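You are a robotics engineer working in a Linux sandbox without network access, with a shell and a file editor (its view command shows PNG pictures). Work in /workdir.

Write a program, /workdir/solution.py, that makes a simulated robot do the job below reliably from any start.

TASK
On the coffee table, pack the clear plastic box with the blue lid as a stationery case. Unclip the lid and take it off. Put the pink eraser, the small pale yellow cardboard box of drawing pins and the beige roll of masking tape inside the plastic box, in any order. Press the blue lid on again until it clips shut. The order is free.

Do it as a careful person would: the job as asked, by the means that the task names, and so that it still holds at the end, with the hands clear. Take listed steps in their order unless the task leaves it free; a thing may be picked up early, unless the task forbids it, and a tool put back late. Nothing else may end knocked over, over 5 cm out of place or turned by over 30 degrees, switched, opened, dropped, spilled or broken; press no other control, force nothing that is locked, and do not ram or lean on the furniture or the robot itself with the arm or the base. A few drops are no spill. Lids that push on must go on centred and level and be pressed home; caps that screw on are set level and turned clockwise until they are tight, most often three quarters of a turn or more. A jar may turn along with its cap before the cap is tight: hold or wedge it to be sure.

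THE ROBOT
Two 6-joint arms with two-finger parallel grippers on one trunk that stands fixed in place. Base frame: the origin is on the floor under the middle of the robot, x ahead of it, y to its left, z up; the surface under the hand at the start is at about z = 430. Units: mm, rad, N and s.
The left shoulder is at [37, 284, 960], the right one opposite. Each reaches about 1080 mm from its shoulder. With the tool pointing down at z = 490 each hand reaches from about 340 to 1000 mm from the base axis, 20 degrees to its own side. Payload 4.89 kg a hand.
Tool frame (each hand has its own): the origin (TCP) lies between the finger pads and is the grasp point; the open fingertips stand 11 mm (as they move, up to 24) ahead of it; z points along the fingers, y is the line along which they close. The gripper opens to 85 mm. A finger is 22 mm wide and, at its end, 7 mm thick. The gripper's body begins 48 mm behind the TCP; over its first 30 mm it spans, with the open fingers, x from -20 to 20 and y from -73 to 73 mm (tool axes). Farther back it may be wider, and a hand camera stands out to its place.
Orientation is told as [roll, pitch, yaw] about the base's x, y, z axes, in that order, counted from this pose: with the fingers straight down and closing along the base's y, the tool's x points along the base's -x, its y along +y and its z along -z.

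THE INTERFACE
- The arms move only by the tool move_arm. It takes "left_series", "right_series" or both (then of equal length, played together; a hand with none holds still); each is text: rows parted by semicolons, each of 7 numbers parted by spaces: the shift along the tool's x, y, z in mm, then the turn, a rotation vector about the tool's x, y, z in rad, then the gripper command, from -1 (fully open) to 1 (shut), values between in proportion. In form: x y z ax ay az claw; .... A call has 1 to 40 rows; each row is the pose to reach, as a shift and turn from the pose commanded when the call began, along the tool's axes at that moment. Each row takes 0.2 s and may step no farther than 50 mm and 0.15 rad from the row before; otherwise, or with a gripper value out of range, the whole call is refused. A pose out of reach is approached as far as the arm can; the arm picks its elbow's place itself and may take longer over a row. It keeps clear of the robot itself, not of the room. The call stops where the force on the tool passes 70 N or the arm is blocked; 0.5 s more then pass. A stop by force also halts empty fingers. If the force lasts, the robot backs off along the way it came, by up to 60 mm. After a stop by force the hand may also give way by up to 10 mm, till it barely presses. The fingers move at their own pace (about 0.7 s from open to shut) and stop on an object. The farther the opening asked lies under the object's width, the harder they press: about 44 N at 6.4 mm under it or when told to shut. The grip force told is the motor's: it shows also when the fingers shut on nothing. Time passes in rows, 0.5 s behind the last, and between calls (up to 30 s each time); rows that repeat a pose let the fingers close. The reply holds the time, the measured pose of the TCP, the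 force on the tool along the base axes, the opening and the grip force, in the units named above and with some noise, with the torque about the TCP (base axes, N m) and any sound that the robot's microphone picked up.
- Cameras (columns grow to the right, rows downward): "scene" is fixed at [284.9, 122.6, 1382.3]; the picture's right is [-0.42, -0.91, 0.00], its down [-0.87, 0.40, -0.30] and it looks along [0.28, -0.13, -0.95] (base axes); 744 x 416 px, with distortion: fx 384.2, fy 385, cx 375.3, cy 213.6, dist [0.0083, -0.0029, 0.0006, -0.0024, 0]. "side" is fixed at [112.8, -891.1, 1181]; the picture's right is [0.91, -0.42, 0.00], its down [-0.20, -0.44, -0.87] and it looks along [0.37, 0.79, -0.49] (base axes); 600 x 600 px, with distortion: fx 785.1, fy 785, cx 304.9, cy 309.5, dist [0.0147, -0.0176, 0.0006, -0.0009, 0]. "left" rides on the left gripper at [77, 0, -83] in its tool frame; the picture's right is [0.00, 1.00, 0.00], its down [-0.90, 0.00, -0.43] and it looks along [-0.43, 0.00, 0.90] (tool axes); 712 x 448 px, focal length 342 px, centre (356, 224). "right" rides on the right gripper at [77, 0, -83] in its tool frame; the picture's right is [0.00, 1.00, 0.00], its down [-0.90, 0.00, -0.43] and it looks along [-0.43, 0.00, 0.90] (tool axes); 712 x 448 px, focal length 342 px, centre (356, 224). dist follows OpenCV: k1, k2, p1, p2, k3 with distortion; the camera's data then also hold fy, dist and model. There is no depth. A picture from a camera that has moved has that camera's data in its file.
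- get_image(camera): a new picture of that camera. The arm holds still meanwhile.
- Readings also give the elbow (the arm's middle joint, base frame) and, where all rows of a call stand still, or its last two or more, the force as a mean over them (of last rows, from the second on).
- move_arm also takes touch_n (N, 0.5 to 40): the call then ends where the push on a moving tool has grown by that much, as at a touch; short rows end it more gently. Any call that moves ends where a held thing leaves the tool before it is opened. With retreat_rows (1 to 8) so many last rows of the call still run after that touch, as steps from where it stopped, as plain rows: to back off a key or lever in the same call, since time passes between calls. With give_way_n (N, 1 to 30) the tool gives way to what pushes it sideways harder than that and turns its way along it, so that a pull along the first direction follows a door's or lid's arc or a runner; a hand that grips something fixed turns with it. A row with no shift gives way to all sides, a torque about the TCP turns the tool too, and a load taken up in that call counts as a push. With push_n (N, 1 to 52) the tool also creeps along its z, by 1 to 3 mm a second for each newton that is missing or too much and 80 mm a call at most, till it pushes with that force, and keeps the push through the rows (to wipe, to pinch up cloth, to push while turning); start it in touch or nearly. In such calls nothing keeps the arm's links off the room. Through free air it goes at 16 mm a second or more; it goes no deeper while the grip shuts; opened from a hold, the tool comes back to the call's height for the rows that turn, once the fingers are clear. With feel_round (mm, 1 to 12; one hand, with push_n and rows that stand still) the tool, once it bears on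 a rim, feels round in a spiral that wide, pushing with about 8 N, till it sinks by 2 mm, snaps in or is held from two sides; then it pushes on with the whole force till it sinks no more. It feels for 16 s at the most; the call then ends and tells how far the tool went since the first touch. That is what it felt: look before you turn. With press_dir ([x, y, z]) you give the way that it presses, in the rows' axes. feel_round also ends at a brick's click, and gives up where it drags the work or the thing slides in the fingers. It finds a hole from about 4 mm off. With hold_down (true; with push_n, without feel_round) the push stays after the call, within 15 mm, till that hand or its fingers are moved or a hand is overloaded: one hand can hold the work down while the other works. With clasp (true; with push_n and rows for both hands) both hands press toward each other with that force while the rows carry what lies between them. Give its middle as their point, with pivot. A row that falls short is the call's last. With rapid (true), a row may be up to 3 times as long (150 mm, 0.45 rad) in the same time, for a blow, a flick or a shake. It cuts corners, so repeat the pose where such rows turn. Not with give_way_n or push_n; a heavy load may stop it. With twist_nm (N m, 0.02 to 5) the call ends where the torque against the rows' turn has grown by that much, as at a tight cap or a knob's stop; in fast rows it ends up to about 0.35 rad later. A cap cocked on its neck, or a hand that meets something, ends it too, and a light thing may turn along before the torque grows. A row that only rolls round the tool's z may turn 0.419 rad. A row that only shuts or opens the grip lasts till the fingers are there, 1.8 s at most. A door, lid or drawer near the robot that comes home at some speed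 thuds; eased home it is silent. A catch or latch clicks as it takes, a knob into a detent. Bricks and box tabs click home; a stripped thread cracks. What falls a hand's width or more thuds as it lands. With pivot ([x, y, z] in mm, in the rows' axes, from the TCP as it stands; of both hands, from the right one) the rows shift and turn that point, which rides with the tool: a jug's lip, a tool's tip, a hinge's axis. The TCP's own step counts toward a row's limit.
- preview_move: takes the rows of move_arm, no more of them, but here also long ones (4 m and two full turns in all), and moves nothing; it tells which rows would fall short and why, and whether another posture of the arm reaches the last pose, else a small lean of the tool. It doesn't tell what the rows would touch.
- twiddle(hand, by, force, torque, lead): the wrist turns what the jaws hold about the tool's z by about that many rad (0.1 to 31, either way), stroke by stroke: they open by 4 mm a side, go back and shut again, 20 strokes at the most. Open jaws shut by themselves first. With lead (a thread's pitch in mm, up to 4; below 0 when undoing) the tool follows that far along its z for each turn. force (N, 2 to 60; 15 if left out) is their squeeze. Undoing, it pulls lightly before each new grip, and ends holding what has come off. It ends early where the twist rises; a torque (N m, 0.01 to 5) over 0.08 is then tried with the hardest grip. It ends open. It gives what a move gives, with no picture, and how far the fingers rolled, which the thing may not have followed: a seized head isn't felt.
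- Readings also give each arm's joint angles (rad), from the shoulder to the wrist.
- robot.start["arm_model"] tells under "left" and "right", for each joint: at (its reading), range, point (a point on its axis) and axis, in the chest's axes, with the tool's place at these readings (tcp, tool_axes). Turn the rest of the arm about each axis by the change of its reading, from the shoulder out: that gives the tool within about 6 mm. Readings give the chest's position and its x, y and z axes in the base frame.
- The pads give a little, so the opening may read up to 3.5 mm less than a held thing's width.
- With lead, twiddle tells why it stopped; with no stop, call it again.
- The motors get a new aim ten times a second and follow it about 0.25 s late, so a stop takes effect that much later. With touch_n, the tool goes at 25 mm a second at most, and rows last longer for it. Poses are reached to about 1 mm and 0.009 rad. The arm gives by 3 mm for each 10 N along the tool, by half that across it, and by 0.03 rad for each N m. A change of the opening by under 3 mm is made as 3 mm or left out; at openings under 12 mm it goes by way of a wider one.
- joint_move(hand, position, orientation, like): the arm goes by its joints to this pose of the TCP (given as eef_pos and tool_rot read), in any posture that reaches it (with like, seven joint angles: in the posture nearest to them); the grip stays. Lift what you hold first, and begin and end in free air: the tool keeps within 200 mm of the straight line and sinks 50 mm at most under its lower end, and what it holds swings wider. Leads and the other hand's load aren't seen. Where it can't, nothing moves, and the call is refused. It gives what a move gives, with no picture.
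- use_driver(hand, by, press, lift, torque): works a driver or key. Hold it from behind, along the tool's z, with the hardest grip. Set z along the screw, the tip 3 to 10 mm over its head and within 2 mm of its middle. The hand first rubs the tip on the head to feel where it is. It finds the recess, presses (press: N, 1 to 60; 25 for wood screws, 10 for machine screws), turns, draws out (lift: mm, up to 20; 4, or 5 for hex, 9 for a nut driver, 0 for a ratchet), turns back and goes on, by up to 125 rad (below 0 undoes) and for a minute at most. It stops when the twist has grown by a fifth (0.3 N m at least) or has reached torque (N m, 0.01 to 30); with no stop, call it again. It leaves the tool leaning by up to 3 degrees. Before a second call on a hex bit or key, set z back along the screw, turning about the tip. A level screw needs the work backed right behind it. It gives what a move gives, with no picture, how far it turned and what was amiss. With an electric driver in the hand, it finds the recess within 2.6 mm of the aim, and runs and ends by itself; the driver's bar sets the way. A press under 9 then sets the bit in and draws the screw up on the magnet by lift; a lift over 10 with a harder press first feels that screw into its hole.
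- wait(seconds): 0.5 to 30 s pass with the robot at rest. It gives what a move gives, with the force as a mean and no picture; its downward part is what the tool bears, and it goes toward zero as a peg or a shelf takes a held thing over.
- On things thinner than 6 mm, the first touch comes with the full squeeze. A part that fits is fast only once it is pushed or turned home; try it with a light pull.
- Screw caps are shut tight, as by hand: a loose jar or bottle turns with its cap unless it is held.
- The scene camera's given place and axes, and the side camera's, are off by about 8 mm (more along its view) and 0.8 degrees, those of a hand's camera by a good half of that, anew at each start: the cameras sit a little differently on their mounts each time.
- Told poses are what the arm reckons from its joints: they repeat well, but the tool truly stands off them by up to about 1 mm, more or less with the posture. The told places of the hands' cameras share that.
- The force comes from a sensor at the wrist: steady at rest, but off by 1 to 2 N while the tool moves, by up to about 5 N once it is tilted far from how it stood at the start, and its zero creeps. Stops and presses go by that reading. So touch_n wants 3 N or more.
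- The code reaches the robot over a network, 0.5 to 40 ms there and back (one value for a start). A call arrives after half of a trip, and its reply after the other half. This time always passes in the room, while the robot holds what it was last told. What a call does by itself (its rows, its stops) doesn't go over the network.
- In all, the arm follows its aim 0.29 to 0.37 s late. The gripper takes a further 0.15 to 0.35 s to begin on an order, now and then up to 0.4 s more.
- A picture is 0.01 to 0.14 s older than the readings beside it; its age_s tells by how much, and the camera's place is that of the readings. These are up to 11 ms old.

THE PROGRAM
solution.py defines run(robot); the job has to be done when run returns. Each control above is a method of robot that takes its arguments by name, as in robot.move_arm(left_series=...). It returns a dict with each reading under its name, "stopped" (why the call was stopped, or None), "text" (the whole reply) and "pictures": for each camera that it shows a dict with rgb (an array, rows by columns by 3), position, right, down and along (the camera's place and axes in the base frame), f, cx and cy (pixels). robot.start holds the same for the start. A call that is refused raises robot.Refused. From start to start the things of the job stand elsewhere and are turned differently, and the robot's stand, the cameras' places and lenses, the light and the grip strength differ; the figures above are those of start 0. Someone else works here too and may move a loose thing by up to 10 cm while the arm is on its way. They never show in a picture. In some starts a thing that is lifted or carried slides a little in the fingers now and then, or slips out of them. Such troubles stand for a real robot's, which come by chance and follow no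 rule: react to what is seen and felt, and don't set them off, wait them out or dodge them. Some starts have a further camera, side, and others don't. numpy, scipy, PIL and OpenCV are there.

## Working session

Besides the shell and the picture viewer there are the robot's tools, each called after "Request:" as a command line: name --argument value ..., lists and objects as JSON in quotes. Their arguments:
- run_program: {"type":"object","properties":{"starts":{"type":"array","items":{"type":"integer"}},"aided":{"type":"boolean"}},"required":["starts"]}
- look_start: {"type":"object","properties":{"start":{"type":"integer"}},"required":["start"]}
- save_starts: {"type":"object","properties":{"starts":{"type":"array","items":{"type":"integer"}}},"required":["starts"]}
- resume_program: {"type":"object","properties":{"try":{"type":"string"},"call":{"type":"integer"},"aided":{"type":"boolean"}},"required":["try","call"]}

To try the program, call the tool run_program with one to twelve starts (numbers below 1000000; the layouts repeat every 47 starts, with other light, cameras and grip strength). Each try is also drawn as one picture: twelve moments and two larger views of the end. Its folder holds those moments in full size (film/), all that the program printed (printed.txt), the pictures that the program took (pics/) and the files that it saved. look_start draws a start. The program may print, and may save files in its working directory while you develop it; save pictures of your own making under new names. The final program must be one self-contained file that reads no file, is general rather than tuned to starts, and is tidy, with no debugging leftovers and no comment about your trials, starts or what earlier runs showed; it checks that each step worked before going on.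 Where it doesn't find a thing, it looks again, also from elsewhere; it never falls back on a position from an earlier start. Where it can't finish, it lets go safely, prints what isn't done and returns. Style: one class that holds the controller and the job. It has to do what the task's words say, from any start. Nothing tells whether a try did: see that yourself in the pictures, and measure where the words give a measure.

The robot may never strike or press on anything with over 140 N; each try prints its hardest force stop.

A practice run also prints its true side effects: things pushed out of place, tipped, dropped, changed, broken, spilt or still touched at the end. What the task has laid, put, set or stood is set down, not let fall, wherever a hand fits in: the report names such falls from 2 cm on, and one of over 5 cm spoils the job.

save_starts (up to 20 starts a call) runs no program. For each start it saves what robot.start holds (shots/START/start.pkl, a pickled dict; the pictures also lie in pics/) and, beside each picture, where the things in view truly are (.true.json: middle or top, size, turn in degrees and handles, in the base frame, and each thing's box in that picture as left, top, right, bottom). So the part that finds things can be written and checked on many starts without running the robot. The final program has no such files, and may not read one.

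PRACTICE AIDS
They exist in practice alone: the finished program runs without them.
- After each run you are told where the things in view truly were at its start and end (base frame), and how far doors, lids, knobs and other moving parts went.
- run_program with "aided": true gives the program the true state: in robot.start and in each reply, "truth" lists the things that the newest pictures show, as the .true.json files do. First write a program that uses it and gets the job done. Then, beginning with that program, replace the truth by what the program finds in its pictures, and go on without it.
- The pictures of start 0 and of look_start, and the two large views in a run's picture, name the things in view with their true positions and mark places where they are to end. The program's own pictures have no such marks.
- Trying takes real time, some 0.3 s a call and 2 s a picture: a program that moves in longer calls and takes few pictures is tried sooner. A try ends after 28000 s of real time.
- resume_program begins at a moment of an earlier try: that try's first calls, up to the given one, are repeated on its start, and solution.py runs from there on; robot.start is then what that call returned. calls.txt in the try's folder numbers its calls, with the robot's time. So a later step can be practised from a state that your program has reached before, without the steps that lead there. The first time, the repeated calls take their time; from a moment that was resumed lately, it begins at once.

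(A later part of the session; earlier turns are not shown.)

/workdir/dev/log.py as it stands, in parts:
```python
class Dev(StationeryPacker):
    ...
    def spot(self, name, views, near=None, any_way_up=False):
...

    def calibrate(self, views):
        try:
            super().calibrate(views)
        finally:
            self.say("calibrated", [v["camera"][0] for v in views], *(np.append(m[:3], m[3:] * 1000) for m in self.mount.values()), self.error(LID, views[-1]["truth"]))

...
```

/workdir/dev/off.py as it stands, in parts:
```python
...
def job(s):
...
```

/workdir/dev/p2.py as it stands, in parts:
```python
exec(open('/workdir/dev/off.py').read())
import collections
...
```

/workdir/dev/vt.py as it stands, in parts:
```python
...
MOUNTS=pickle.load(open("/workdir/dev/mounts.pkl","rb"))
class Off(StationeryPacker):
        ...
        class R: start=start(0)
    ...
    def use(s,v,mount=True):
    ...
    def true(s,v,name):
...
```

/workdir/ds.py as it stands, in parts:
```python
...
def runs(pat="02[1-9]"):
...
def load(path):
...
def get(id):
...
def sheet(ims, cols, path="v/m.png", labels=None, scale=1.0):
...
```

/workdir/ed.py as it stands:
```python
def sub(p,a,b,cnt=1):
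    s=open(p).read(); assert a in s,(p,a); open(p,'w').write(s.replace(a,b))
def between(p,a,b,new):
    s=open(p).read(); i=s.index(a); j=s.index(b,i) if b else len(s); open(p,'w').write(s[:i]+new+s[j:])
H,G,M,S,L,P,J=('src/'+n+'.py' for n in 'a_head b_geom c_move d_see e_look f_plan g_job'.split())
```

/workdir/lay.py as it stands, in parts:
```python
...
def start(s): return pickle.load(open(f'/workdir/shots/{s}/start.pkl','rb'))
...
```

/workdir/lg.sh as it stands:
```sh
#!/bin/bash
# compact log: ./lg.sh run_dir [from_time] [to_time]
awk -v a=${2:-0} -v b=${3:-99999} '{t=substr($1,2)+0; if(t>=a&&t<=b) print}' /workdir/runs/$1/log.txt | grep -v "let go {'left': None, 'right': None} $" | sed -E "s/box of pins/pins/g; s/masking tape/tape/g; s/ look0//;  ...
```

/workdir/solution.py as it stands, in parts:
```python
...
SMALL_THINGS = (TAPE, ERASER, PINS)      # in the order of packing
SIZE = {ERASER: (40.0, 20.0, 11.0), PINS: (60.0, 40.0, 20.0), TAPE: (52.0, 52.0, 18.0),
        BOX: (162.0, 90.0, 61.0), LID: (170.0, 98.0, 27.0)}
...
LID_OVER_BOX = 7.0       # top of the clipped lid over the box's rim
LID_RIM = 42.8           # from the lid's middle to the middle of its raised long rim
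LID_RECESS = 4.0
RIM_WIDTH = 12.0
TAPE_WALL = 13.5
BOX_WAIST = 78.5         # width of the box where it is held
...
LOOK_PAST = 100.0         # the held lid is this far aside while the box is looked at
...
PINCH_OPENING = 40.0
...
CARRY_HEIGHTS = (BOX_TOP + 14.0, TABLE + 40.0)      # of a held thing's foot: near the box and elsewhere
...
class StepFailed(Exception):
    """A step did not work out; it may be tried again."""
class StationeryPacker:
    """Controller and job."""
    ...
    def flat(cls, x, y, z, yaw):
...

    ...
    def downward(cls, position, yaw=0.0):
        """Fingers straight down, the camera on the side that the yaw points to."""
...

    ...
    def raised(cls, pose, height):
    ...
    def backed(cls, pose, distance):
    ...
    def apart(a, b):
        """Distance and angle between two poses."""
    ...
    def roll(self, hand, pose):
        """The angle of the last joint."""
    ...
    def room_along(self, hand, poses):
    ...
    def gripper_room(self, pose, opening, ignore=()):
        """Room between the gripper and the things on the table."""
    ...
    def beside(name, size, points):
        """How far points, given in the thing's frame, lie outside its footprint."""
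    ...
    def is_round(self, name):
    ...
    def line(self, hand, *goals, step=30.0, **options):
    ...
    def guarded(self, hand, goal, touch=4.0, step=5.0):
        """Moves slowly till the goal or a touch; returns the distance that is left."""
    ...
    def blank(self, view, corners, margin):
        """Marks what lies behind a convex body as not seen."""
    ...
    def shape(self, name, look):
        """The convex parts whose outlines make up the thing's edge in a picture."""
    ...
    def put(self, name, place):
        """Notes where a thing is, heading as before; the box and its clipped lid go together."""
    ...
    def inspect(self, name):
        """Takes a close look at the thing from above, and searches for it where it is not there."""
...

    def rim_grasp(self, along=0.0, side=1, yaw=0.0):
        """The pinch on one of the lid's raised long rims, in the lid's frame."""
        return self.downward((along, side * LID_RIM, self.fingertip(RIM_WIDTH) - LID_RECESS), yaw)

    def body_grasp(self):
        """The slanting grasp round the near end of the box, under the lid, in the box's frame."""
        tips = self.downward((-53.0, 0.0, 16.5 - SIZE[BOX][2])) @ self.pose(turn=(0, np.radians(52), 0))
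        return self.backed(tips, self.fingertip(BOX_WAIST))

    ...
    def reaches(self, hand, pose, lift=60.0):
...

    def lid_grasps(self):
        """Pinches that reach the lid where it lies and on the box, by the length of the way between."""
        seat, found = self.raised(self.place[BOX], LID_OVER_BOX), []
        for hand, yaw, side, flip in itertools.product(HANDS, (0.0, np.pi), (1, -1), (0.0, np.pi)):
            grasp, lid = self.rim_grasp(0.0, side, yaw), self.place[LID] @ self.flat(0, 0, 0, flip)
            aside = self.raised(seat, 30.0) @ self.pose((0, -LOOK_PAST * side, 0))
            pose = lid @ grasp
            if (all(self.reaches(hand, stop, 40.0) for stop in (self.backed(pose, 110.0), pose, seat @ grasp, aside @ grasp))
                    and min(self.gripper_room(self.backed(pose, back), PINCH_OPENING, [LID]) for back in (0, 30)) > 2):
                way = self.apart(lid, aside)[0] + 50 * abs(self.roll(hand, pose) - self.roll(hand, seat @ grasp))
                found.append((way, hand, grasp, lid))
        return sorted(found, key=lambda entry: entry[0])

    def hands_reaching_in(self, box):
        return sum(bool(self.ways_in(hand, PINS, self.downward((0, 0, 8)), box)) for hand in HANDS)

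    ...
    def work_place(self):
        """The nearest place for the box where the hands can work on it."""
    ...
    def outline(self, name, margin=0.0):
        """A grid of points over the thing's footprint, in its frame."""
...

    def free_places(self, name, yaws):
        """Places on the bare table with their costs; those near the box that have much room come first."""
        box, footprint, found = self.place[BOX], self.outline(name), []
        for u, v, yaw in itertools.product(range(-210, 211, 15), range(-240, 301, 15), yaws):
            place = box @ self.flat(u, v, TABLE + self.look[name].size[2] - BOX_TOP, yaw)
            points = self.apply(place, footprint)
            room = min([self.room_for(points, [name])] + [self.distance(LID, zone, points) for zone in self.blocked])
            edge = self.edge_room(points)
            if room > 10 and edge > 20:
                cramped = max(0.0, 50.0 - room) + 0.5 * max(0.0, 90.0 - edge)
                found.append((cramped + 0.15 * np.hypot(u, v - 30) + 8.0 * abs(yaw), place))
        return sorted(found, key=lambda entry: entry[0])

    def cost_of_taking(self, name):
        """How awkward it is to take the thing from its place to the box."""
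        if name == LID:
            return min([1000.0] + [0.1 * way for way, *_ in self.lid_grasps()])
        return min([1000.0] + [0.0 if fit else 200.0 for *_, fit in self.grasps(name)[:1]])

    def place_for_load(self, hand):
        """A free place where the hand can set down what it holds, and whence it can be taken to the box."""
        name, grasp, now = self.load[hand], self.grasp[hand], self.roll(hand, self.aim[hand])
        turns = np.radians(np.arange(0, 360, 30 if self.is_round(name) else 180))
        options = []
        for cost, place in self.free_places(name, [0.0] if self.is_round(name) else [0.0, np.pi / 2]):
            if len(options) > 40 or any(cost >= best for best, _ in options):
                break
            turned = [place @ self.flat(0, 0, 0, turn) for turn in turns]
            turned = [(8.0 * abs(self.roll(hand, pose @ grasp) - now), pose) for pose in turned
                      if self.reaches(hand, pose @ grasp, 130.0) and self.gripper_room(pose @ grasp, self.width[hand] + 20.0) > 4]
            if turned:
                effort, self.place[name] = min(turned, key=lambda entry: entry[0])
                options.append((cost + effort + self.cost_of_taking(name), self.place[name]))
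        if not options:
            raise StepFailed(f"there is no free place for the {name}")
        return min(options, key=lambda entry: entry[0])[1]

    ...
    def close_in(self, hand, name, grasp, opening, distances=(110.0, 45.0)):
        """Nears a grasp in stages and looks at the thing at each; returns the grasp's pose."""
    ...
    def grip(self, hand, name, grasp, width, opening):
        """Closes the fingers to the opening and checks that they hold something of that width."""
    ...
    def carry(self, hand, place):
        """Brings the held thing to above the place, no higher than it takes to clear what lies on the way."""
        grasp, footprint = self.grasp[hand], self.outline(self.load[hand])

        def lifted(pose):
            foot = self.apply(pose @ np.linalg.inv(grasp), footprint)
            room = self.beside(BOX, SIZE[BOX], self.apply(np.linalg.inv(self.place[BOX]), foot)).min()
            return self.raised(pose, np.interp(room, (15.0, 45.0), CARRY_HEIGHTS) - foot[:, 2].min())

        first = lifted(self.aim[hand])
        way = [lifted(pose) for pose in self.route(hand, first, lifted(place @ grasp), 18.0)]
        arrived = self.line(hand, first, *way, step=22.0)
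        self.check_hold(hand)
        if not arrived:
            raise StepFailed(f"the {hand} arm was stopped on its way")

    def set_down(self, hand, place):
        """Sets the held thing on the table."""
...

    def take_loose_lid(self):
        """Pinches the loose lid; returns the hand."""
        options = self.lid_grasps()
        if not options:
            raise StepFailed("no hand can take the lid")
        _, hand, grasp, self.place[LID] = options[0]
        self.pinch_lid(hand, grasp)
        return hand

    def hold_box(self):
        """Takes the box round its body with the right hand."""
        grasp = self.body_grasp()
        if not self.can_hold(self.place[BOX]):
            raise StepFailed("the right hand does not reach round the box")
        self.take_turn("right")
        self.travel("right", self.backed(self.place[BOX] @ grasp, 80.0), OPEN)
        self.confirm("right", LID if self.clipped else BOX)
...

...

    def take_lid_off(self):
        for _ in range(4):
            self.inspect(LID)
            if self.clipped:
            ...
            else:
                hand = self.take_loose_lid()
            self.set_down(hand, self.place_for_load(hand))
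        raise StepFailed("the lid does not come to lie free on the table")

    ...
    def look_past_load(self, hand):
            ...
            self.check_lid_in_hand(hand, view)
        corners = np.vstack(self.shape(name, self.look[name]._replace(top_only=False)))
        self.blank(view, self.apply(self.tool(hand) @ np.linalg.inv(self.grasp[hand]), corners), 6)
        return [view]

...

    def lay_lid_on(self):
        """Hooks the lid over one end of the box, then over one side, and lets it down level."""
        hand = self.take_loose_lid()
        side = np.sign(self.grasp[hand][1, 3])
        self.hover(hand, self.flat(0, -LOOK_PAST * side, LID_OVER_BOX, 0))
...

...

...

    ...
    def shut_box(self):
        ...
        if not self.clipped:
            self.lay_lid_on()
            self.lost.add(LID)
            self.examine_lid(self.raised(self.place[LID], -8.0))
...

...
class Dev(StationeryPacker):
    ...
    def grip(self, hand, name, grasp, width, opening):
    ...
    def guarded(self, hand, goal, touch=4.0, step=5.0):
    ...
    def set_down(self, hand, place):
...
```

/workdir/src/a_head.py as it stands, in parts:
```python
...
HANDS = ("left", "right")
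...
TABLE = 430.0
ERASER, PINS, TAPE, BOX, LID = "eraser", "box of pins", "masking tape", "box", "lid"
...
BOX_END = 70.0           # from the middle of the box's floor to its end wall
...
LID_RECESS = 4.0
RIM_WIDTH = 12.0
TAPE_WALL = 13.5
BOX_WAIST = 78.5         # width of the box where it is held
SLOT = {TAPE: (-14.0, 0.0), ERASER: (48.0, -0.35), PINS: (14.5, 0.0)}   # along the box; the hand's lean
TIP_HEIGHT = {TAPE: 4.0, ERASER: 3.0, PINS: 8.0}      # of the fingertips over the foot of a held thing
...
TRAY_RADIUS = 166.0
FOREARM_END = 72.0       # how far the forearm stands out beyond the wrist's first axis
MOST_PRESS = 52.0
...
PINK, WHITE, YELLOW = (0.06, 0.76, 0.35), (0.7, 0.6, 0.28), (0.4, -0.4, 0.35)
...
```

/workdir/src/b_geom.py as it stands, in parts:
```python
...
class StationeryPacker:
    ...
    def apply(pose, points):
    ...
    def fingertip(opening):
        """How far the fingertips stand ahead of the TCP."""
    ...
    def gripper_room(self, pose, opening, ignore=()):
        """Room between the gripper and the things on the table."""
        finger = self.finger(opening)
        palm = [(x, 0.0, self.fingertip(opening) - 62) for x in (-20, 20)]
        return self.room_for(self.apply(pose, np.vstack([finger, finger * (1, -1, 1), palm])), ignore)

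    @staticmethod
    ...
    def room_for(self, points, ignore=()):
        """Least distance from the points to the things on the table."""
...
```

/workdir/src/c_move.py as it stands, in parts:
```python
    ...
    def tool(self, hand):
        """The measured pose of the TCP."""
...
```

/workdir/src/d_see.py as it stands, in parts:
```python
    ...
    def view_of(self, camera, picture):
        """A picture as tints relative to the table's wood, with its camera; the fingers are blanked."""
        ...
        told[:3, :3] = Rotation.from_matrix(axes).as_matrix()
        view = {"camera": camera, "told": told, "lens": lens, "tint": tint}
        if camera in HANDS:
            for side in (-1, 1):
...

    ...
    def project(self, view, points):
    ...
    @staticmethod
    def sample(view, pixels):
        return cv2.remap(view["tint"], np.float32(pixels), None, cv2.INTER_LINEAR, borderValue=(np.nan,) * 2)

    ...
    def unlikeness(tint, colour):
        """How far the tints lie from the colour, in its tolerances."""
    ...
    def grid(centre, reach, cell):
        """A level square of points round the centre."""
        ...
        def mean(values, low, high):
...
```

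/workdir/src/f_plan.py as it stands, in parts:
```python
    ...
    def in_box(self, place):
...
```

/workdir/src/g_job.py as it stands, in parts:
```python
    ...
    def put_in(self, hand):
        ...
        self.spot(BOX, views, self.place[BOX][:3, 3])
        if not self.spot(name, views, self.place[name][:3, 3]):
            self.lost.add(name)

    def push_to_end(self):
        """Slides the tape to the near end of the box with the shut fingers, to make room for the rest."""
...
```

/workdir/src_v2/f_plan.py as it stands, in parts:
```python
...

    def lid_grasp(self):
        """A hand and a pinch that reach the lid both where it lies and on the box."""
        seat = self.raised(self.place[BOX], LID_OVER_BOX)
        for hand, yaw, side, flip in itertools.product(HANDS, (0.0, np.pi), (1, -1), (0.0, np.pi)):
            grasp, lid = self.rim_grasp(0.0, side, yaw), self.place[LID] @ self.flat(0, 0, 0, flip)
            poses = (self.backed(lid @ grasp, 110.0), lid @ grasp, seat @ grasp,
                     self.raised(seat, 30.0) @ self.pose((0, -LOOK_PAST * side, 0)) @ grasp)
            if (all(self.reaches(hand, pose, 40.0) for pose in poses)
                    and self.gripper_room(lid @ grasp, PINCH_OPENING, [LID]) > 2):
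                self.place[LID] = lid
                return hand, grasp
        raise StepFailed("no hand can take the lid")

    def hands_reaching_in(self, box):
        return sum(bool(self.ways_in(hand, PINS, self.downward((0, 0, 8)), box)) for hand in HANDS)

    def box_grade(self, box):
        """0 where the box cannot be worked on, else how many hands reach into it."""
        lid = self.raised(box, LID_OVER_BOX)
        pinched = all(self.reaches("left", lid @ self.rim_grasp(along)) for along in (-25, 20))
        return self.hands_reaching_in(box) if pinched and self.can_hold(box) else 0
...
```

```bash
cd /workdir && python -c "
import cv2
im=cv2.imread('start0/pics/000_side.png'); print(im.shape)
" ; ls runs/025_start0 runs/025_start0/film | head -40; ./lg.sh 025_start0 380 470 | head -40; grep -n "" runs/025_start0/calls.txt | awk 'NR>1' | grep -E " 4(2[5-9]|3[0-9]|4[0-5])\.[0-9]" | head -20; cat dev/x1.py dev/off.py
```

```text
(600, 600, 3)
runs/025_start0:
calls.txt
film
film.png
log.txt
pics
printed.txt
solution.py
table.pkl
views.pkl

runs/025_start0/film:
00_0s.png
01_18s.png
02_41s.png
03_72s.png
04_101s.png
05_128s.png
06_160s.png
07_202s.png
08_252s.png
09_323s.png
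10_405s.png
11_482s.png
t384 spot pins v55 search [] MISSED
t394 spot pins v56 search [] MISSED
t406 spot pins v57 search [] MISSED
t412 spot pins v58 search [] MISSED
t412 STEP shut_box
t416 spot lid v59 inspect [0.95, 0.95] [835.3 43. 457. ] err [-0.2 0.3 0. ] y0
t419 spot lid v60 confirm [0.96, 0.96] [835.2 43.1 457. ] err [-0.3 0.1 0. ] y0
t422 spot lid v61 confirm [0.94, 0.9] [834.7 43. 457. ] err [0.2 -0.1 0. ] y0
t426 touch in pinch_lid left left 3.2 [804.7 72.4 475.1]
t429 grip left lid gap 12.2 43.8
t434 lid in hand v62 changed by 0.0 0.000 [711.6 -134.7 532.3] [712.0, -134.0, 523.0] [514.0, 532.0] 0
t434 spot box v62 hover [0.97, 0.71] [639. -66.7 491. ] err [1.2 -0.2 0. ] y0
t437 stopped in row 6 (left hand): the held thing left the tool
t437 let go {'left': 'lid', 'right': None} the lid slipped out of the fingers
t458 examined True v66 [695.9 -115.5 476.6] tilt 44.8 {'centre': [692.0, -112.0, 470.0], 'yaw': -132.0, 'tilt': 45, 'foot_top_z': [430.0, 511.0]}
t458 let go {'left': None, 'right': None} no hand can take the lid
t462 spot lid v67 inspect [0.89] [695.7 -115.4 476.6] err [-0. 5. -34.4] y-0 TILT 45
t462 let go {'left': None, 'right': None} no hand can take the lid
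t465 spot lid v68 inspect [0.88] [695.7 -115.3 476.6] err [-0. 5. -34.4] y-0 TILT 45
t465 let go {'left': None, 'right': None} no hand can take the lid
t467 spot lid v69 inspect [0.87] [695.7 -115.3 476.6] err [-0. 5. -34.4] y-0 TILT 45
t467 let go {'left': None, 'right': None} no hand can take the lid
t470 spot lid v70 inspect [0.89] [695.7 -115.4 476.6] err [-0. 5. -34.4] y-0 TILT 45
t470 let go {'left': None, 'right': None} no hand can take the lid
264:264 425.7 s move_arm
265:265 426.8 s move_arm
266:266 428.8 s move_arm
267:267 432.9 s move_arm
268:268 433.9 s wait
269:269 433.9 s get_image
270:270 435.1 s move_arm
271:271 436.8 s move_arm
272:272 438.6 s move_arm
273:273 440.3 s move_arm
274:274 442.6 s move_arm
275:275 443.6 s wait
276:276 443.6 s get_image
277:277 445.1 s move_arm


class X(Aided):
    def lid(self, cam="scene"):
        self.shoot(cam)
        t = self.truth["lid"]
        return "c%s y%d t%d z%s" % (t["centre"], t["yaw"], t["tilt"], t["foot_top_z"])

X.guarded = Dev.guarded
def run(robot):
    j = X(robot)
    j.clipped = False
    j.shoot("scene"); j.lost = set()
    j.place[BOX] = j.true_pose(BOX) @ j.flat(0, 0, 0, np.pi); j.packed = [TAPE, PINS, ERASER]
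    h = "left"
    home = j.true_pose(LID) @ j.flat(0, 0, 0, np.pi)
    j.travel("right", j.downward((0,0,0), np.pi/4) @ np.eye(4), OPEN) if 0 else None
    for dv, back, stage in ((0, 2.6, 0), (0, 3.0, 0), (0, 3.4, 0), (0, 3.8, 0), (0, 4.3, 0), (0, 1.4, 19), (0, 0.8, 19), (1.5, 1.4, 19), (-1.5, 1.2, 19), (0, 0.2, 19), (2, 3.0, 0), (-2, 3.0, 0), (0, 3.4, 19)):
        j.lid()
        lid = j.true_pose(LID) @ j.flat(0, 0, 0, np.pi)
        lid[2, 3] = 457
        if np.linalg.norm(lid[:2, 3] - j.place[BOX][:2, 3]) < 105: print("too near"); break
        grasp = j.rim_grasp()
        pose = lid @ j.pose((0, dv, 0)) @ grasp
        j.travel(h, j.backed(pose, 30), PINCH_OPENING, height=520)
        j.line(h, j.backed(pose, 9.0), step=12.0)
        j.guarded(h, j.backed(pose, -5.0), touch=3.0, step=1.5)
        print("== dv", dv, "back", back, "touch", j.tool(h)[2, 3], "")
        touch = j.tool(h)
        if stage:
            j.line(h, j.backed(touch, 3.5), step=2.0); j.set_jaws(h, stage)
        j.line(h, j.backed(touch, back), step=2.0)
        steps = (0,)
        print("   stage", stage, "backed %.1f" % (j.tool(h)[2, 3]-touch[2,3]), end="")
        for o in steps:
            j.set_jaws(h, o)
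            print("   open", o, "gap", j.gap(h), "z", j.tool(h)[2, 3], j.force(h), j.lid("left"))
        z = j.aim[h]
        j.line(h, j.raised(z, 8), step=2)
        j.line(h, j.raised(z, 40), j.raised(z, 8), step=30)
        print("   up gap", j.gap(h), j.lid("left"))
        if j.gap(h) > 9:
            now = j.true_pose(LID) @ j.flat(0, 0, 0, np.pi); now[2,3] = 457
            z = j.pose(np.append(home[:2, 3] - now[:2, 3], 0)) @ z
            j.line(h, j.raised(z, 8), j.raised(z, 1.0), step=3)
        j.set_jaws(h, 26)
        j.line(h, j.raised(z, 30), step=10)
import sys,pickle,time,glob,numpy as np
sys.path.insert(0,'/workdir')
exec(''.join(open(f).read() for f in sorted(glob.glob('/workdir/src/[a-g]_*.py')))+open('/workdir/dev/log.py').read())
from lay import truth,start
np.set_printoptions(precision=1,suppress=True,linewidth=200)
def job(s):
    class R: start=start(s%47)
    j=Dev(R); j.truth=truth(s%47)
    j.put(BOX,j.true_pose(BOX)); j.tray=j.apply(j.place[BOX],(48,-420,0))[:2]
    for n in SMALL_THINGS: j.put(n,j.true_pose(n))
    j.find_table([j.view_of("scene",R.start["pictures"]["scene"])])
    j.aim=dict(j.rest)
    return j
```

View /workdir/start0/pics/000_side.png

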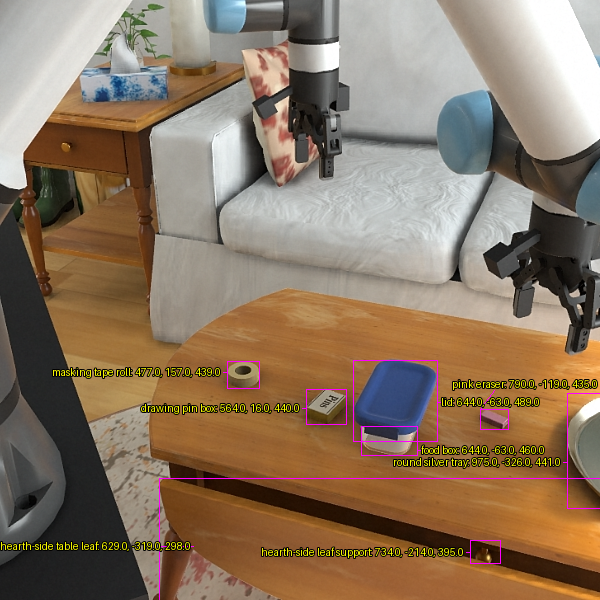

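```bash
cd /workdir && cat > /tmp/x.py <<'E'
exec(open('/workdir/dev/off.py').read())
import ds
j=job(0); pic=j.robot.start["pictures"]["side"]
view=j.view_of("side",pic); ims=[]
rgb=cv2.undistort(pic["rgb"],view["lens"],np.array(pic["dist"],float))
for h in HANDS:
    T=j.tool(h); c=j.project(view,j.apply(T,(0,0,-70))); x0,y0=int(min(c[0]-80,440)),int(c[1]-80)
    im=cv2.resize(rgb[y0:y0+160,x0:x0+160],None,fx=4,fy=4,interpolation=cv2.INTER_CUBIC)
    for p in [(77,0,-83),(100,-21,-95),(100,21,-95),(60,21,-75),(60,-21,-75),(90,-21,-115),(-55,0,-80),(-55,0,-120),(0,0,0),(0,0,-48)]:
        q=(j.project(view,j.apply(T,p))-(x0,y0))*4+2; cv2.circle(im,tuple(int(a) for a in q),3,(255,0,0),-1); cv2.putText(im,str(p),tuple(int(a) for a in q),0,0.33,(255,255,0))
    ims.append(im)
ds.sheet(ims,2)
E
PYTHONPATH=. python /tmp/x.py
```

```text
Traceback (most recent call last):
  File "/tmp/x.py", line 1, in <module>
    exec(open('/workdir/dev/off.py').read())
    ~~~~^^^^^^^^^^^^^^^^^^^^^^^^^^^^^^^^^^^^
  File "<string>", line 3, in <module>
  File "<string>", line 10, in <module>
ModuleNotFoundError: No module named 'cv2'
```

View /workdir/v/m.png

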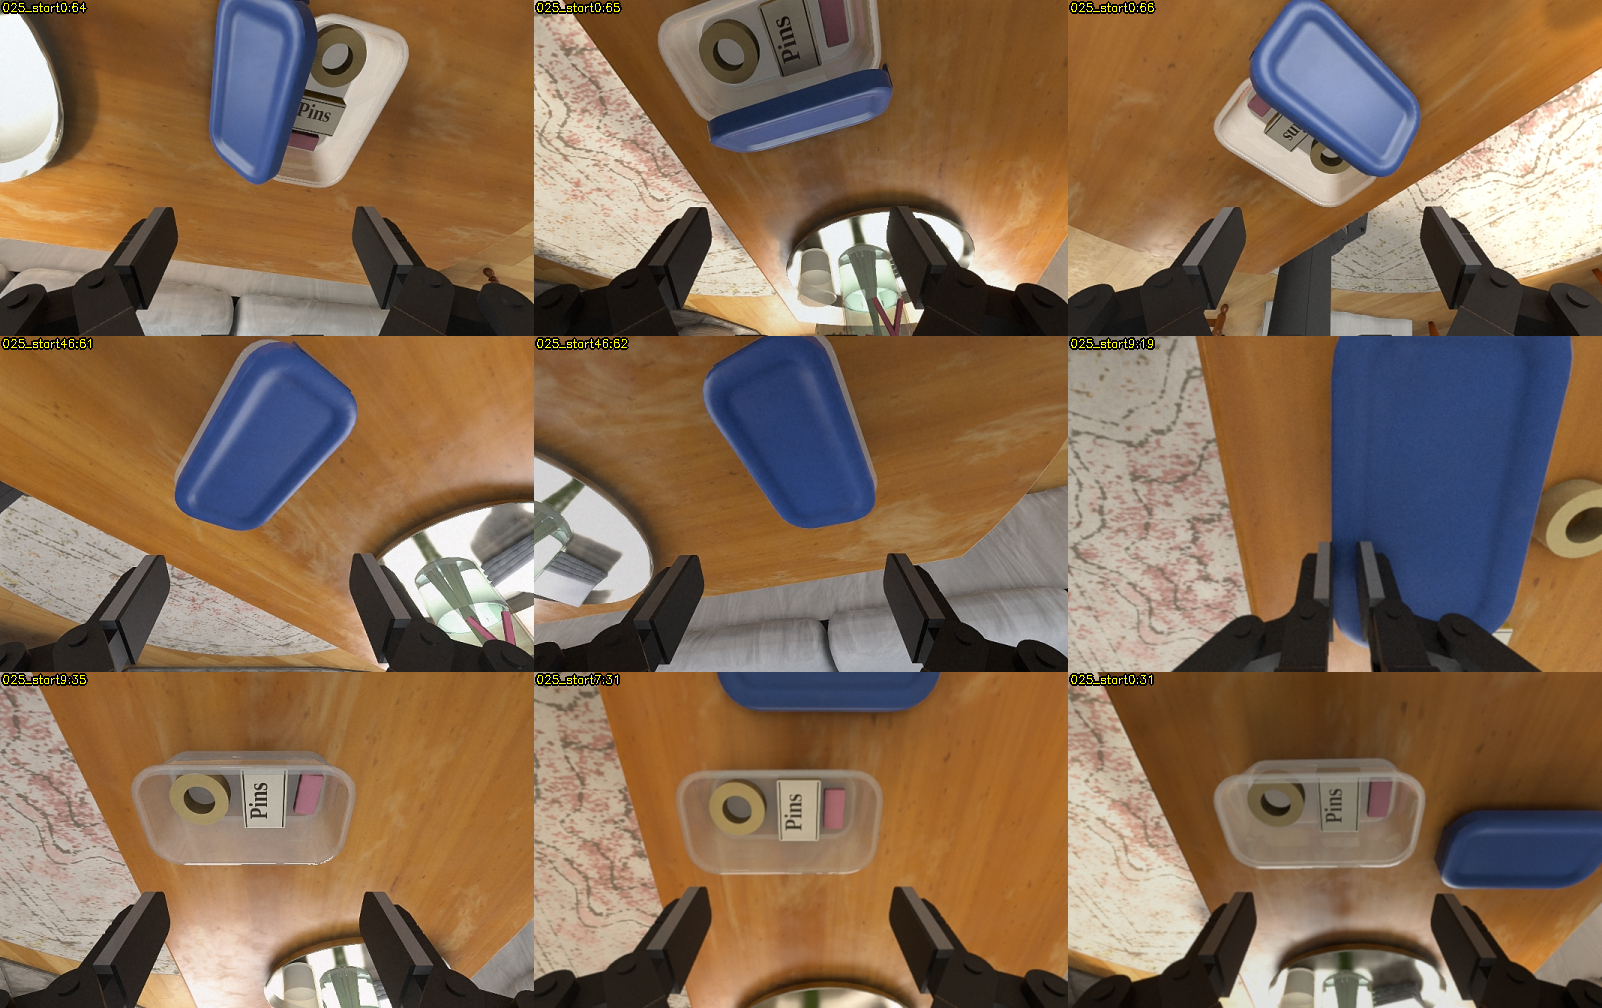

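```bash
cd /workdir && echo $PYTHONPATH; PYTHONPATH=.:$PYTHONPATH python /tmp/x.py
```

```text
(no output)
```

View /workdir/v/m.png

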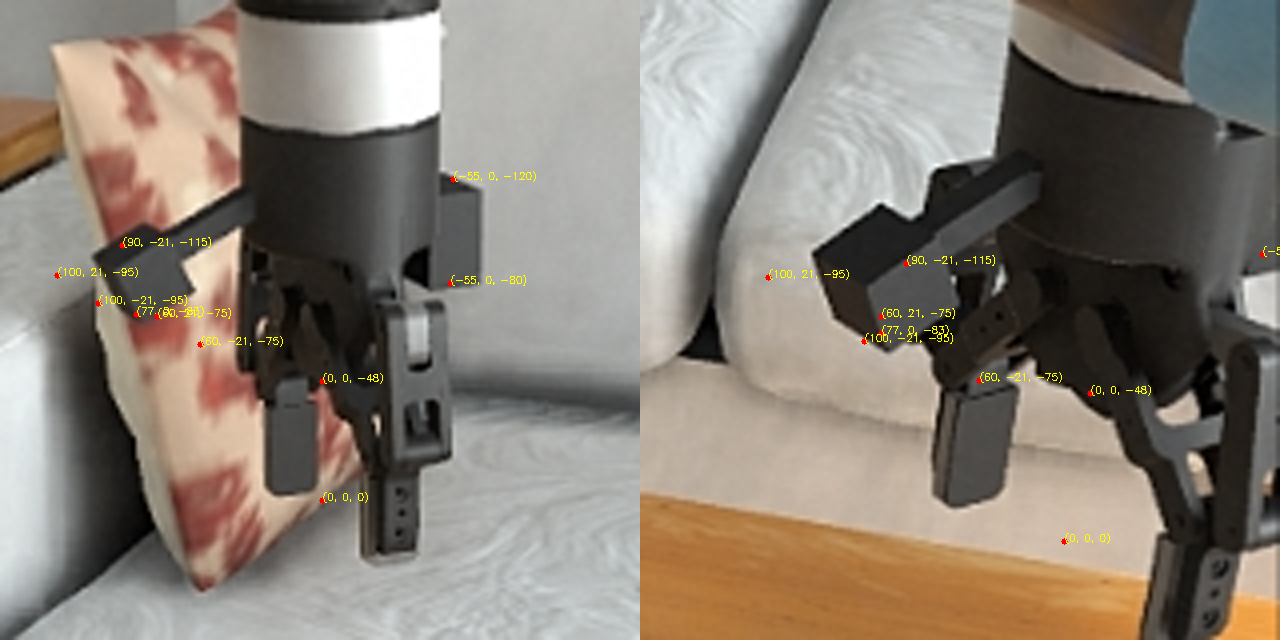

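```bash
cd /workdir && cp -r src src_v3 && cat > /tmp/x.py <<'E'
from ed import *
# ---- constants
sub(H,'RIM_WIDTH = 12.0\n','RIM_WIDTH = 12.0\nTAB_WIDTH = 3.0\nON_EDGE = np.radians(60.0)      # tilt at which an overturned lid is let down the right way up\n')
sub(H,'FOREARM_END =','HAND_BULGES = [(x, y, z) for x, zs in ((-58, (-80, -120)), (65, (-85,)), (100, (-95, -115)))      # plug and camera\n               for y in (-25, 25) for z in zs]\nFOREARM_END =')
# ---- geometry
sub(G,'''        """Room between the gripper and the things on the table."""
        finger = self.finger(opening)
        palm = [(x, 0.0, self.fingertip(opening) - 62) for x in (-20, 20)]
        return self.room_for(self.apply(pose, np.vstack([finger, finger * (1, -1, 1), palm])), ignore)
''','''        """Room from the gripper to the things, and from its bulges to the table."""
        finger = self.finger(opening)
        palm = [(x, 0.0, self.fingertip(opening) - 62) for x in (-20, 20)]
        points = self.apply(pose, np.vstack([finger, finger * (1, -1, 1), palm, HAND_BULGES]))
        return min(self.room_for(points, ignore), self.apply(pose, HAND_BULGES)[:, 2].min() - TABLE - 5.0)
''')
# ---- pins' print
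sub(S,'''        view = {"camera": camera, "told": told, "lens": lens, "tint": tint}
''','''        grey = cv2.GaussianBlur(np.float32(rgb).mean(axis=2), (0, 0), 0.7) + 8
        ink = np.float32(grey < 0.62 * cv2.morphologyEx(grey, cv2.MORPH_CLOSE, np.ones((9, 9))))
        view = {"camera": camera, "told": told, "lens": lens, "tint": tint, "ink": ink}
''')
sub(S,'''    def sample(view, pixels):
        return cv2.remap(view["tint"],''','''    def sample(view, pixels, layer="tint"):
        return cv2.remap(view[layer],''')
sub(S,'''    def calibrate(self, views):''','''    def shows_pins_in_box(self, view):
        """The white top of the pins is lost against the box's floor, but its print and its yellow sides are not."""
        pixels = self.project(view, self.apply(self.place[BOX], self.grid((0, 0, -37), BOX_END, 1.0)[35:-35]))
        tint = self.sample(view, pixels)
        ink = self.sample(view, pixels, "ink")[self.unlikeness(tint, WHITE) < 1.2]
        return ink.sum() > 100 or np.sum(self.unlikeness(tint, YELLOW) < 0.8) > 200

    def calibrate(self, views):''')
sub(J,'''        if not self.spot(name, views, self.place[name][:3, 3]):
            self.lost.add(name)

    def push_to_end''','''        if not (self.spot(name, views, self.place[name][:3, 3]) or (name == PINS and self.shows_pins_in_box(views[0]))):
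            self.lost.add(name)

    def push_to_end''')
E
python /tmp/x.py && cat > dev/v9.py <<'E'
exec(open('/workdir/dev/vt.py').read())
j=Off(); R=collections.defaultdict(list)
for run in ds.runs("02[2345]"):
    al=ds.load(run)
    if run.split("/")[-2] not in MOUNTS and "025" not in run: continue
    for v in al:
        if v["camera"] not in HANDS or v["clipped"] or v["load"]: continue
        b,p,l=j.true(v,BOX),j.true(v,PINS),j.true(v,LID)
        if b is None or (l is not None and l[2,3]>470) or "put_in" not in v["stack"][:3]: continue
        view=j.use(v); j.place[BOX]=b
        inside=p is not None and j.in_box(p)
        pixels = j.project(view, j.apply(b, j.grid((0, 0, -37), BOX_END, 1.0)[35:-35])); tint=j.sample(view,pixels)
        ink=j.sample(view,pixels,"ink")[j.unlikeness(tint,WHITE)<1.2].sum(); yel=(j.unlikeness(tint,YELLOW)<0.8).sum()
        R[bool(inside)].append((int(ink),int(yel),v["id"],bool(j.shows_pins_in_box(view))))
        v.pop("rgb")
print(len(R[True]),sorted(R[True])); print(len(R[False]),sorted(R[False])[::-1][:6]); print(sorted(R[False],key=lambda e:-e[1])[:4])
E
python dev/v9.py; cat dev/vt.py
```

```text
18 [(109, 923, '023_start9:45', True), (114, 706, '022_start37:37', True), (162, 0, '023_start0:35', True), (165, 0, '023_start12:38', True), (174, 0, '023_start7:38', True), (174, 0, '025_start0:31', True), (179, 0, '025_start7:31', True), (209, 0, '022_start2:35', True), (211, 0, '023_start1:35', True), (211, 0, '023_start36:37', True), (213, 0, '023_start37:35', True), (315, 0, '022_start76:38', True), (349, 25, '022_start30:40', True), (353, 24, '022_start41:37', True), (364, 0, '025_start9:35', True), (383, 0, '025_start46:37', True), (401, 0, '023_start33:38', True), (485, 0, '022_start50:35', True)]
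36 [(87, 0, '022_start50:27', False), (54, 0, '022_start33:27', False), (33, 0, '023_start33:27', False), (28, 0, '025_start0:23', False), (28, 0, '023_start36:29', False), (26, 0, '023_start0:27', False)]
[(15, 0, '022_start2:27', False), (10, 0, '022_start2:31', False), (17, 0, '022_start30:27', False), (7, 0, '022_start30:33', False)]
"""Offline harness: a packer that can rebuild logged views."""
import sys,glob,pickle,time,numpy as np
sys.path.insert(0,'/workdir')
exec(''.join(open(f).read() for f in sorted(glob.glob('/workdir/src/[a-g]_*.py'))))
import ds
from lay import start
np.set_printoptions(precision=1,suppress=True,linewidth=200)
MOUNTS=pickle.load(open("/workdir/dev/mounts.pkl","rb"))
class Off(StationeryPacker):
    def __init__(s):
        class R: start=start(0)
        super().__init__(R)
    def tool(s,h): return s.v["tool"] if hasattr(s,"v") and "tool" in s.v else super().tool(h)
    def gap(s,h): return s.v["gap"]
    def use(s,v,mount=True):
        s.v=v; run=v["id"].split(":")[0]
        if mount:
            s.mount={h:m for h,m in MOUNTS[run].items()} if run in MOUNTS else dict(v["mount"])
        s.clipped=v["clipped"]; s.packed=list(v["packed"]); s.place=dict(v["place"])
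        s.load={h:(v.get("load") if h==v["camera"] else None) for h in HANDS}
        if v.get("load"): s.grasp={v["camera"]:v["grasp"]}
        ds.rgb(v); return s.view_of(v["camera"],v)
    def true(s,v,name):
        t=v["truth"].get(ds.NAMES[name])
        return t and s.flat(*t["centre"][:2],t["foot_top_z"][1],np.radians(t["yaw"]))
    def err(s,name,p,t):
        d=np.linalg.inv(t)@p; y=(np.degrees(s.yaw(d))+90)%180-90
        return np.array([*d[:3,3],0 if name==TAPE else y])
    def draw(s,v,view,name,look,place,im=None,col=(0,255,0)):
        im=v["rgb"].copy() if im is None else im
        e=s.edges(view,name,look,place,3)
        for q in np.vstack([s.project(view,s.apply(place,p)) for p in s.shape(name,look)]): cv2.circle(im,tuple(np.int32(q*8)),6,(255,0,0),-1,16,3)
        for q in e[1]: cv2.circle(im,tuple(np.int32(q*8)),8,col,-1,16,3)
        return im
```

```bash
cd /workdir && cat > /tmp/x.py <<'E'
import ds
al=ds.load("/workdir/runs/023_start0/views.pkl")
c=[v for v in al if v["truth"].get("lid",{}).get("tilt",0)>120 and v["camera"]!="scene"]
print([(v["id"],round(v["time"]),v["truth"]["lid"]["centre"]) for v in c][:12])
ds.sheet([ds.rgb(v) for v in c[:4]],2,labels=[v["id"] for v in c[:4]])
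E
python /tmp/x.py; ./lg.sh 023_start0 | grep -n -E "left the tool|STEP|set down" | tail
```

```text
[('023_start0:39', 230, [794.0, -79.0, 438.0]), ('023_start0:40', 232, [794.0, -79.0, 438.0]), ('023_start0:41', 233, [794.0, -79.0, 438.0]), ('023_start0:42', 234, [794.0, -79.0, 438.0]), ('023_start0:43', 235, [794.0, -79.0, 438.0]), ('023_start0:44', 236, [794.0, -79.0, 438.0])]awk: fatal: cannot open file `/workdir/runs/023_start0/log.txt' for reading: No such file or directory
```

View /workdir/v/m.png

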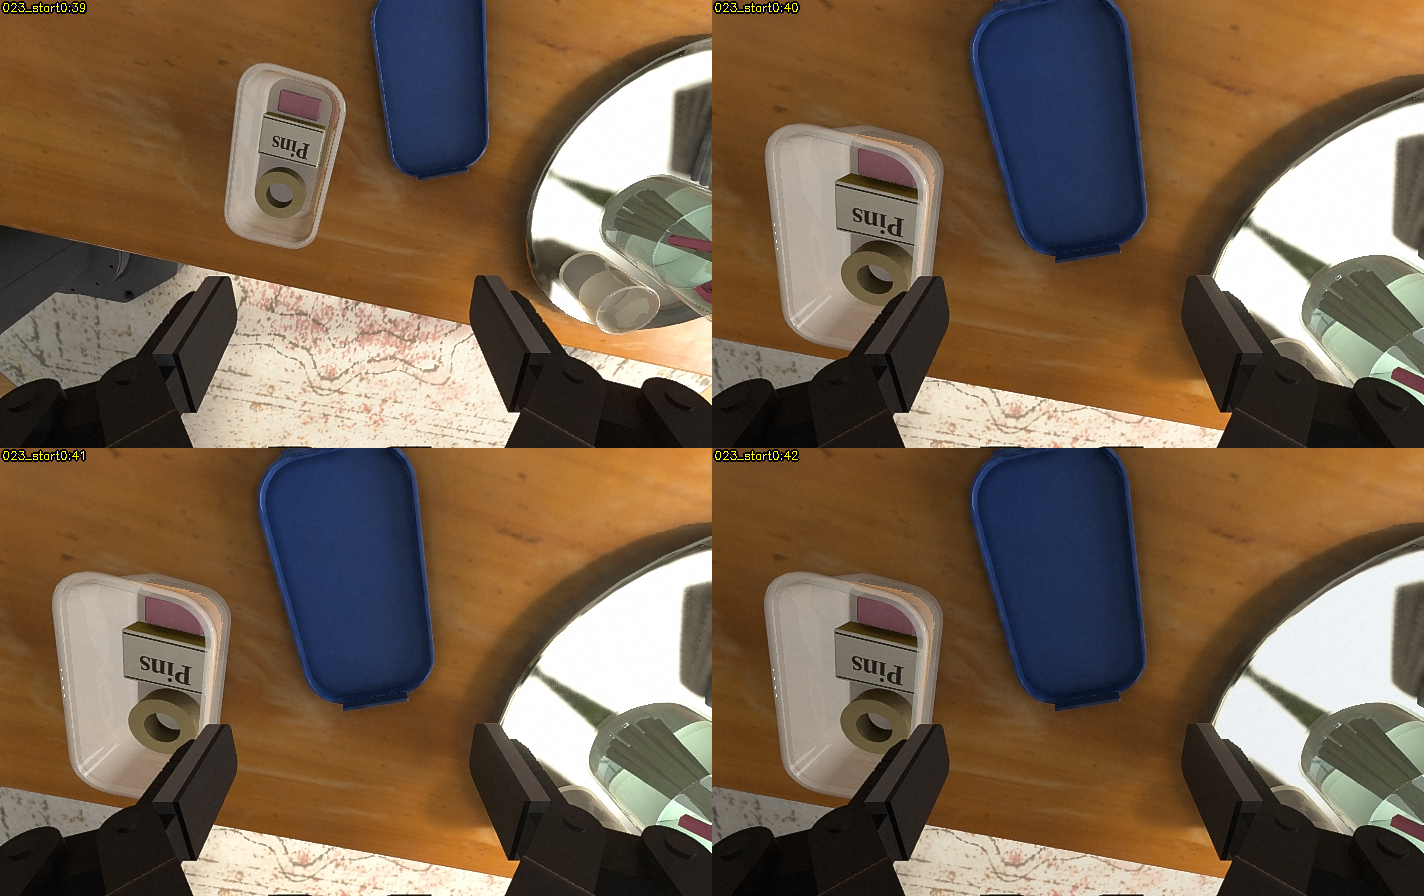

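```bash
cd /workdir && cat > /tmp/x.py <<'E'
from ed import *
sub(H,"LID_RIM = 42.8           # from the lid's middle to the middle of its raised long rim\n",
 "LID_RIM = 42.8           # from the lid's middle to the middle of its raised long rim\nLID_END_RIM = 78.8\nLID_TAB = 83.5\n")
sub(H,"ON_EDGE = np.radians(60.0)      # tilt at which an overturned lid is let down the right way up\n","ON_EDGE = 60.0           # lean in degrees at which an overturned lid is taken, and stood on its edge\n")
between(P,"    def rim_grasp(","    def body_grasp",'''    def lid_pinch(self, x=0.0, y=LID_RIM, z=-LID_RECESS, yaw=0.0, lean=0.0):
        """A pinch that reaches down to that point of the lid, by default on a raised long rim; angles in degrees."""
        yaw, lean = np.radians((yaw, lean))
        tips = self.downward((x, y, z + 11.0 * abs(np.sin(lean))), yaw) @ self.pose(turn=(0, lean, 0))
        return self.backed(tips, self.fingertip(RIM_WIDTH))

    def lid_pinches(self):
        """All pinches with their costs, the plain ones first; the others are for a lid that has fallen."""
        pinches = []
        for lean, yaw in itertools.product((0, 20, -20, 35, -35), (0, 180)):
            pinches += [(5 * abs(lean), self.lid_pinch(y=y, yaw=yaw, lean=lean)) for y in (LID_RIM, -LID_RIM)]
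            pinches.append((30 + 5 * abs(lean), self.lid_pinch(LID_END_RIM, 0, yaw=yaw + 90, lean=lean)))
        for (cost, lean), yaw in itertools.product(((250, ON_EDGE), (450, 0), (480, 30), (480, -30)), (90, -90)):
            pinches.append((cost, self.pose(turn=(np.pi, 0, 0)) @ self.lid_pinch(LID_TAB, 0, 12.0, yaw, lean)))
        return sorted(pinches, key=lambda entry: entry[0])

''')
between(P,"    def lid_grasps(self):","    def hands_reaching_in",'''    def lid_grasp(self):
        """The best way to take the loose lid, or None: (cost, hand, grasp, the lid's place, fit for the box)."""
        seat, best = self.raised(self.place[BOX], LID_OVER_BOX), None
        for (cost, grasp), hand, flip in itertools.product(self.lid_pinches(), HANDS, (0.0, np.pi)):
            lid = self.place[LID] @ self.flat(0, 0, 0, flip)
            pose = lid @ grasp
            if pose[2, 2] > -0.4 or (best and cost > best[0]):
                continue
            arm = self.room_along(hand, [self.backed(pose, 110.0), pose, self.raised(pose, 70.0)])
            if arm < 5 or min(self.gripper_room(self.backed(pose, back), PINCH_OPENING, [LID]) for back in (0, 30)) < 2:
                continue
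            aside = self.raised(seat, 30.0) @ self.pose((0, -LOOK_PAST * np.sign(grasp[1, 3]), 0))
            fit = cost == 0 and all(self.reaches(hand, stop @ grasp, 40.0) for stop in (seat, aside))
            way = self.apart(lid, aside)[0] + 50 * abs(self.roll(hand, pose) - self.roll(hand, seat @ grasp))
            cost += 0.1 * way + 70 * (not fit) + 3 * max(0.0, 25 - arm)
            if best is None or cost < best[0]:
                best = cost, hand, grasp, lid, fit
        return best

''')
sub(P,"self.rim_grasp(","self.lid_pinch(")
sub(J,"self.rim_grasp(","self.lid_pinch(")
sub(P,'''            return min([1000.0] + [0.1 * way for way, *_ in self.lid_grasps()])
''','''            return (self.lid_grasp() or [1000.0])[0]
''')
between(P,"    def place_for_load(",None,'''    def stance(self, name, grasp):
        """How a thing so held is stood on the table, against lying flat.

        A lid held from its inside is laid upside down, or stood on its edge to tip the right way up.
        """
        if grasp[2, 2] < 0:
            return np.eye(4)
        tilt = np.pi if grasp[2, 2] > 0.7 else -np.sign(grasp[1, 2]) * np.radians(ON_EDGE)
        stance = self.pose(turn=(tilt, 0, 0))
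        return self.raised(stance, -SIZE[name][2] - self.apply(stance, self.corners(name))[:, 2].min())

    def place_for_load(self, hand):
        """A free place where the hand can set down what it holds, and whence it can be taken to the box."""
        name, now = self.load[hand], self.roll(hand, self.aim[hand])
        stance = self.stance(name, self.grasp[hand])
        grasp, rest = stance @ self.grasp[hand], stance if stance[2, 2] < 0 else np.eye(4)
        turns = np.radians(np.arange(0, 360, 30 if self.is_round(name) else 180))
        options = []
        for cost, place in self.free_places(name, [0.0] if self.is_round(name) else [0.0, np.pi / 2]):
            if len(options) > 40 or any(cost >= best for best, _ in options):
                break
            turned = [place @ self.flat(0, 0, 0, turn) for turn in turns]
            turned = [(8.0 * abs(self.roll(hand, pose @ grasp) - now), pose) for pose in turned
                      if self.reaches(hand, pose @ grasp, 130.0) and self.gripper_room(pose @ grasp, self.width[hand] + 20.0) > 4]
            if turned:
                effort, place = min(turned, key=lambda entry: entry[0])
                self.place[name] = place @ rest
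                options.append((cost + effort + self.cost_of_taking(name), place @ stance))
        if not options:
            raise StepFailed(f"there is no free place for the {name}")
        return min(options, key=lambda entry: entry[0])[1]
''')
sub(P,'''    def free_places(''','''    def corners(self, name):
        return np.vstack(self.shape(name, self.look[name]._replace(top_only=False)))

    def free_places(''')
sub(J,'''        corners = np.vstack(self.shape(name, self.look[name]._replace(top_only=False)))
        self.blank(view, self.apply(self.tool(hand) @ np.linalg.inv(self.grasp[hand]), corners), 6)
''','''        self.blank(view, self.apply(self.tool(hand) @ np.linalg.inv(self.grasp[hand]), self.corners(name)), 6)
''')
between(J,"        grasp, footprint = self.grasp[hand], self.outline(self.load[hand])","        first = lifted",'''        name, grasp = self.load[hand], self.grasp[hand]
        carried = np.vstack([self.apply(np.linalg.inv(grasp), np.vstack([self.outline(name), self.corners(name)])), HAND_BULGES])

        def lifted(pose):
            points = self.apply(pose, carried)
            room = self.beside(BOX, SIZE[BOX], self.apply(np.linalg.inv(self.place[BOX]), points))
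            return self.raised(pose, np.max(np.interp(room, (15.0, 45.0), CARRY_HEIGHTS) - points[:, 2]))

''')
between(J,"    def take_loose_lid(self):","    def hold_box",'''    def pinch_tab(self, hand, grasp):
        pose = self.close_in(hand, LID, grasp, PINCH_OPENING)
        self.line(hand, self.backed(pose, 30.0), step=12.0)
        if self.guarded(hand, pose, step=3.0) > 4.0:
            raise StepFailed("the fingers met something beside the lid's tab")
        self.grip(hand, LID, grasp, TAB_WIDTH, 0.0)

    def take_loose_lid(self):
        """Pinches the loose lid; returns the hand and whether the lid can go on the box so."""
        way = self.lid_grasp()
        if way is None:
            raise StepFailed("no hand can take the lid")
        _, hand, grasp, self.place[LID], fit = way
        (self.pinch_lid if grasp[2, 2] < 0 else self.pinch_tab)(hand, grasp)
        return hand, fit

''')
sub(J,"                hand = self.take_loose_lid()\n            self.set_down","                hand, _ = self.take_loose_lid()\n            self.set_down")
sub(J,'''    def take_lid_off(self):
        for _ in range(4):''','''    def take_lid_off(self):
        for _ in range(5):''')
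sub(J,'''    def lay_lid_on(self):
        """Hooks the lid over one end of the box, then over one side, and lets it down level."""
        hand = self.take_loose_lid()
''','''    def fetch_lid(self):
        """Takes the loose lid, laying it down anew till it is held so that it can go on; returns the hand."""
        for _ in range(5):
            hand, fit = self.take_loose_lid()
            if fit:
                return hand
            self.set_down(hand, self.place_for_load(hand))
            self.inspect(LID)
        raise StepFailed("the lid cannot be held so that it goes on the box")

    def lay_lid_on(self, hand):
        """Hooks the lid over one end of the box, then over one side, and lets it down level."""
''')
sub(J,"            self.lay_lid_on()\n","            self.lay_lid_on(self.fetch_lid())\n")
E
python /tmp/x.py; cat > src/h_run.py <<'E'


def run(robot):
    StationeryPacker(robot).run()
E
cat > build.sh <<'E'
#!/bin/bash
# no arguments: the final program; else the class plus the given dev files
cd /workdir
cat src/[a-g]_*.py "${@:-src/h_run.py}" > solution.py
python -c "import ast;ast.parse(open('solution.py').read())"
E
cat > dev/p2.py <<'E'
exec(open('/workdir/dev/off.py').read())
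def lean_pose(j,side,tilt,u=0):
    t=np.radians(tilt); box=j.place[BOX]
    v=45+61/np.tan(t)
    low=box@j.pose((u,side*v,-61),(-side*t,0,0))
    return low@j.pose((0,-side*49,16.5))
res=collections.defaultdict(collections.Counter); t0=time.time()
for s in range(0,47):
    j=job(s); j.put(BOX,j.work_place()); j.clipped=False; j.packed=set(SMALL_THINGS)
    for side in (1,-1):
        for tilt in (40,50,65,80,180):
            j.place[LID]=lean_pose(j,side,tilt) if tilt<180 else j.place[BOX]@j.pose((15,side*130,-61),(np.pi,0,0))
            w=j.lid_grasp()
            if w is None: res[side,tilt]["none"]+=1; continue
            g=w[2]; res[side,tilt][("tab" if g[2,2]>0 else "end" if abs(g[1,1])<.5 else "long")+"%.0f"%np.degrees(np.arccos(abs(g[2,2])))+("F" if w[4] else "")]+=1
for k,v in res.items(): print(k,dict(v))
print(time.time()-t0)
E
python dev/p2.py
```

```text
(1, 40) {'long0F': 47}
(1, 50) {'long0F': 47}
(1, 65) {'long0F': 45, 'end0': 2}
(1, 80) {'end20': 47}
(1, 180) {'tab60': 47}
(-1, 40) {'long20': 42, 'end20': 4, 'end35': 1}
(-1, 50) {'long20': 37, 'long35': 9, 'end35': 1}
(-1, 65) {'none': 47}
(-1, 80) {'none': 47}
(-1, 180) {'tab0': 47}
19.075780630111694
```

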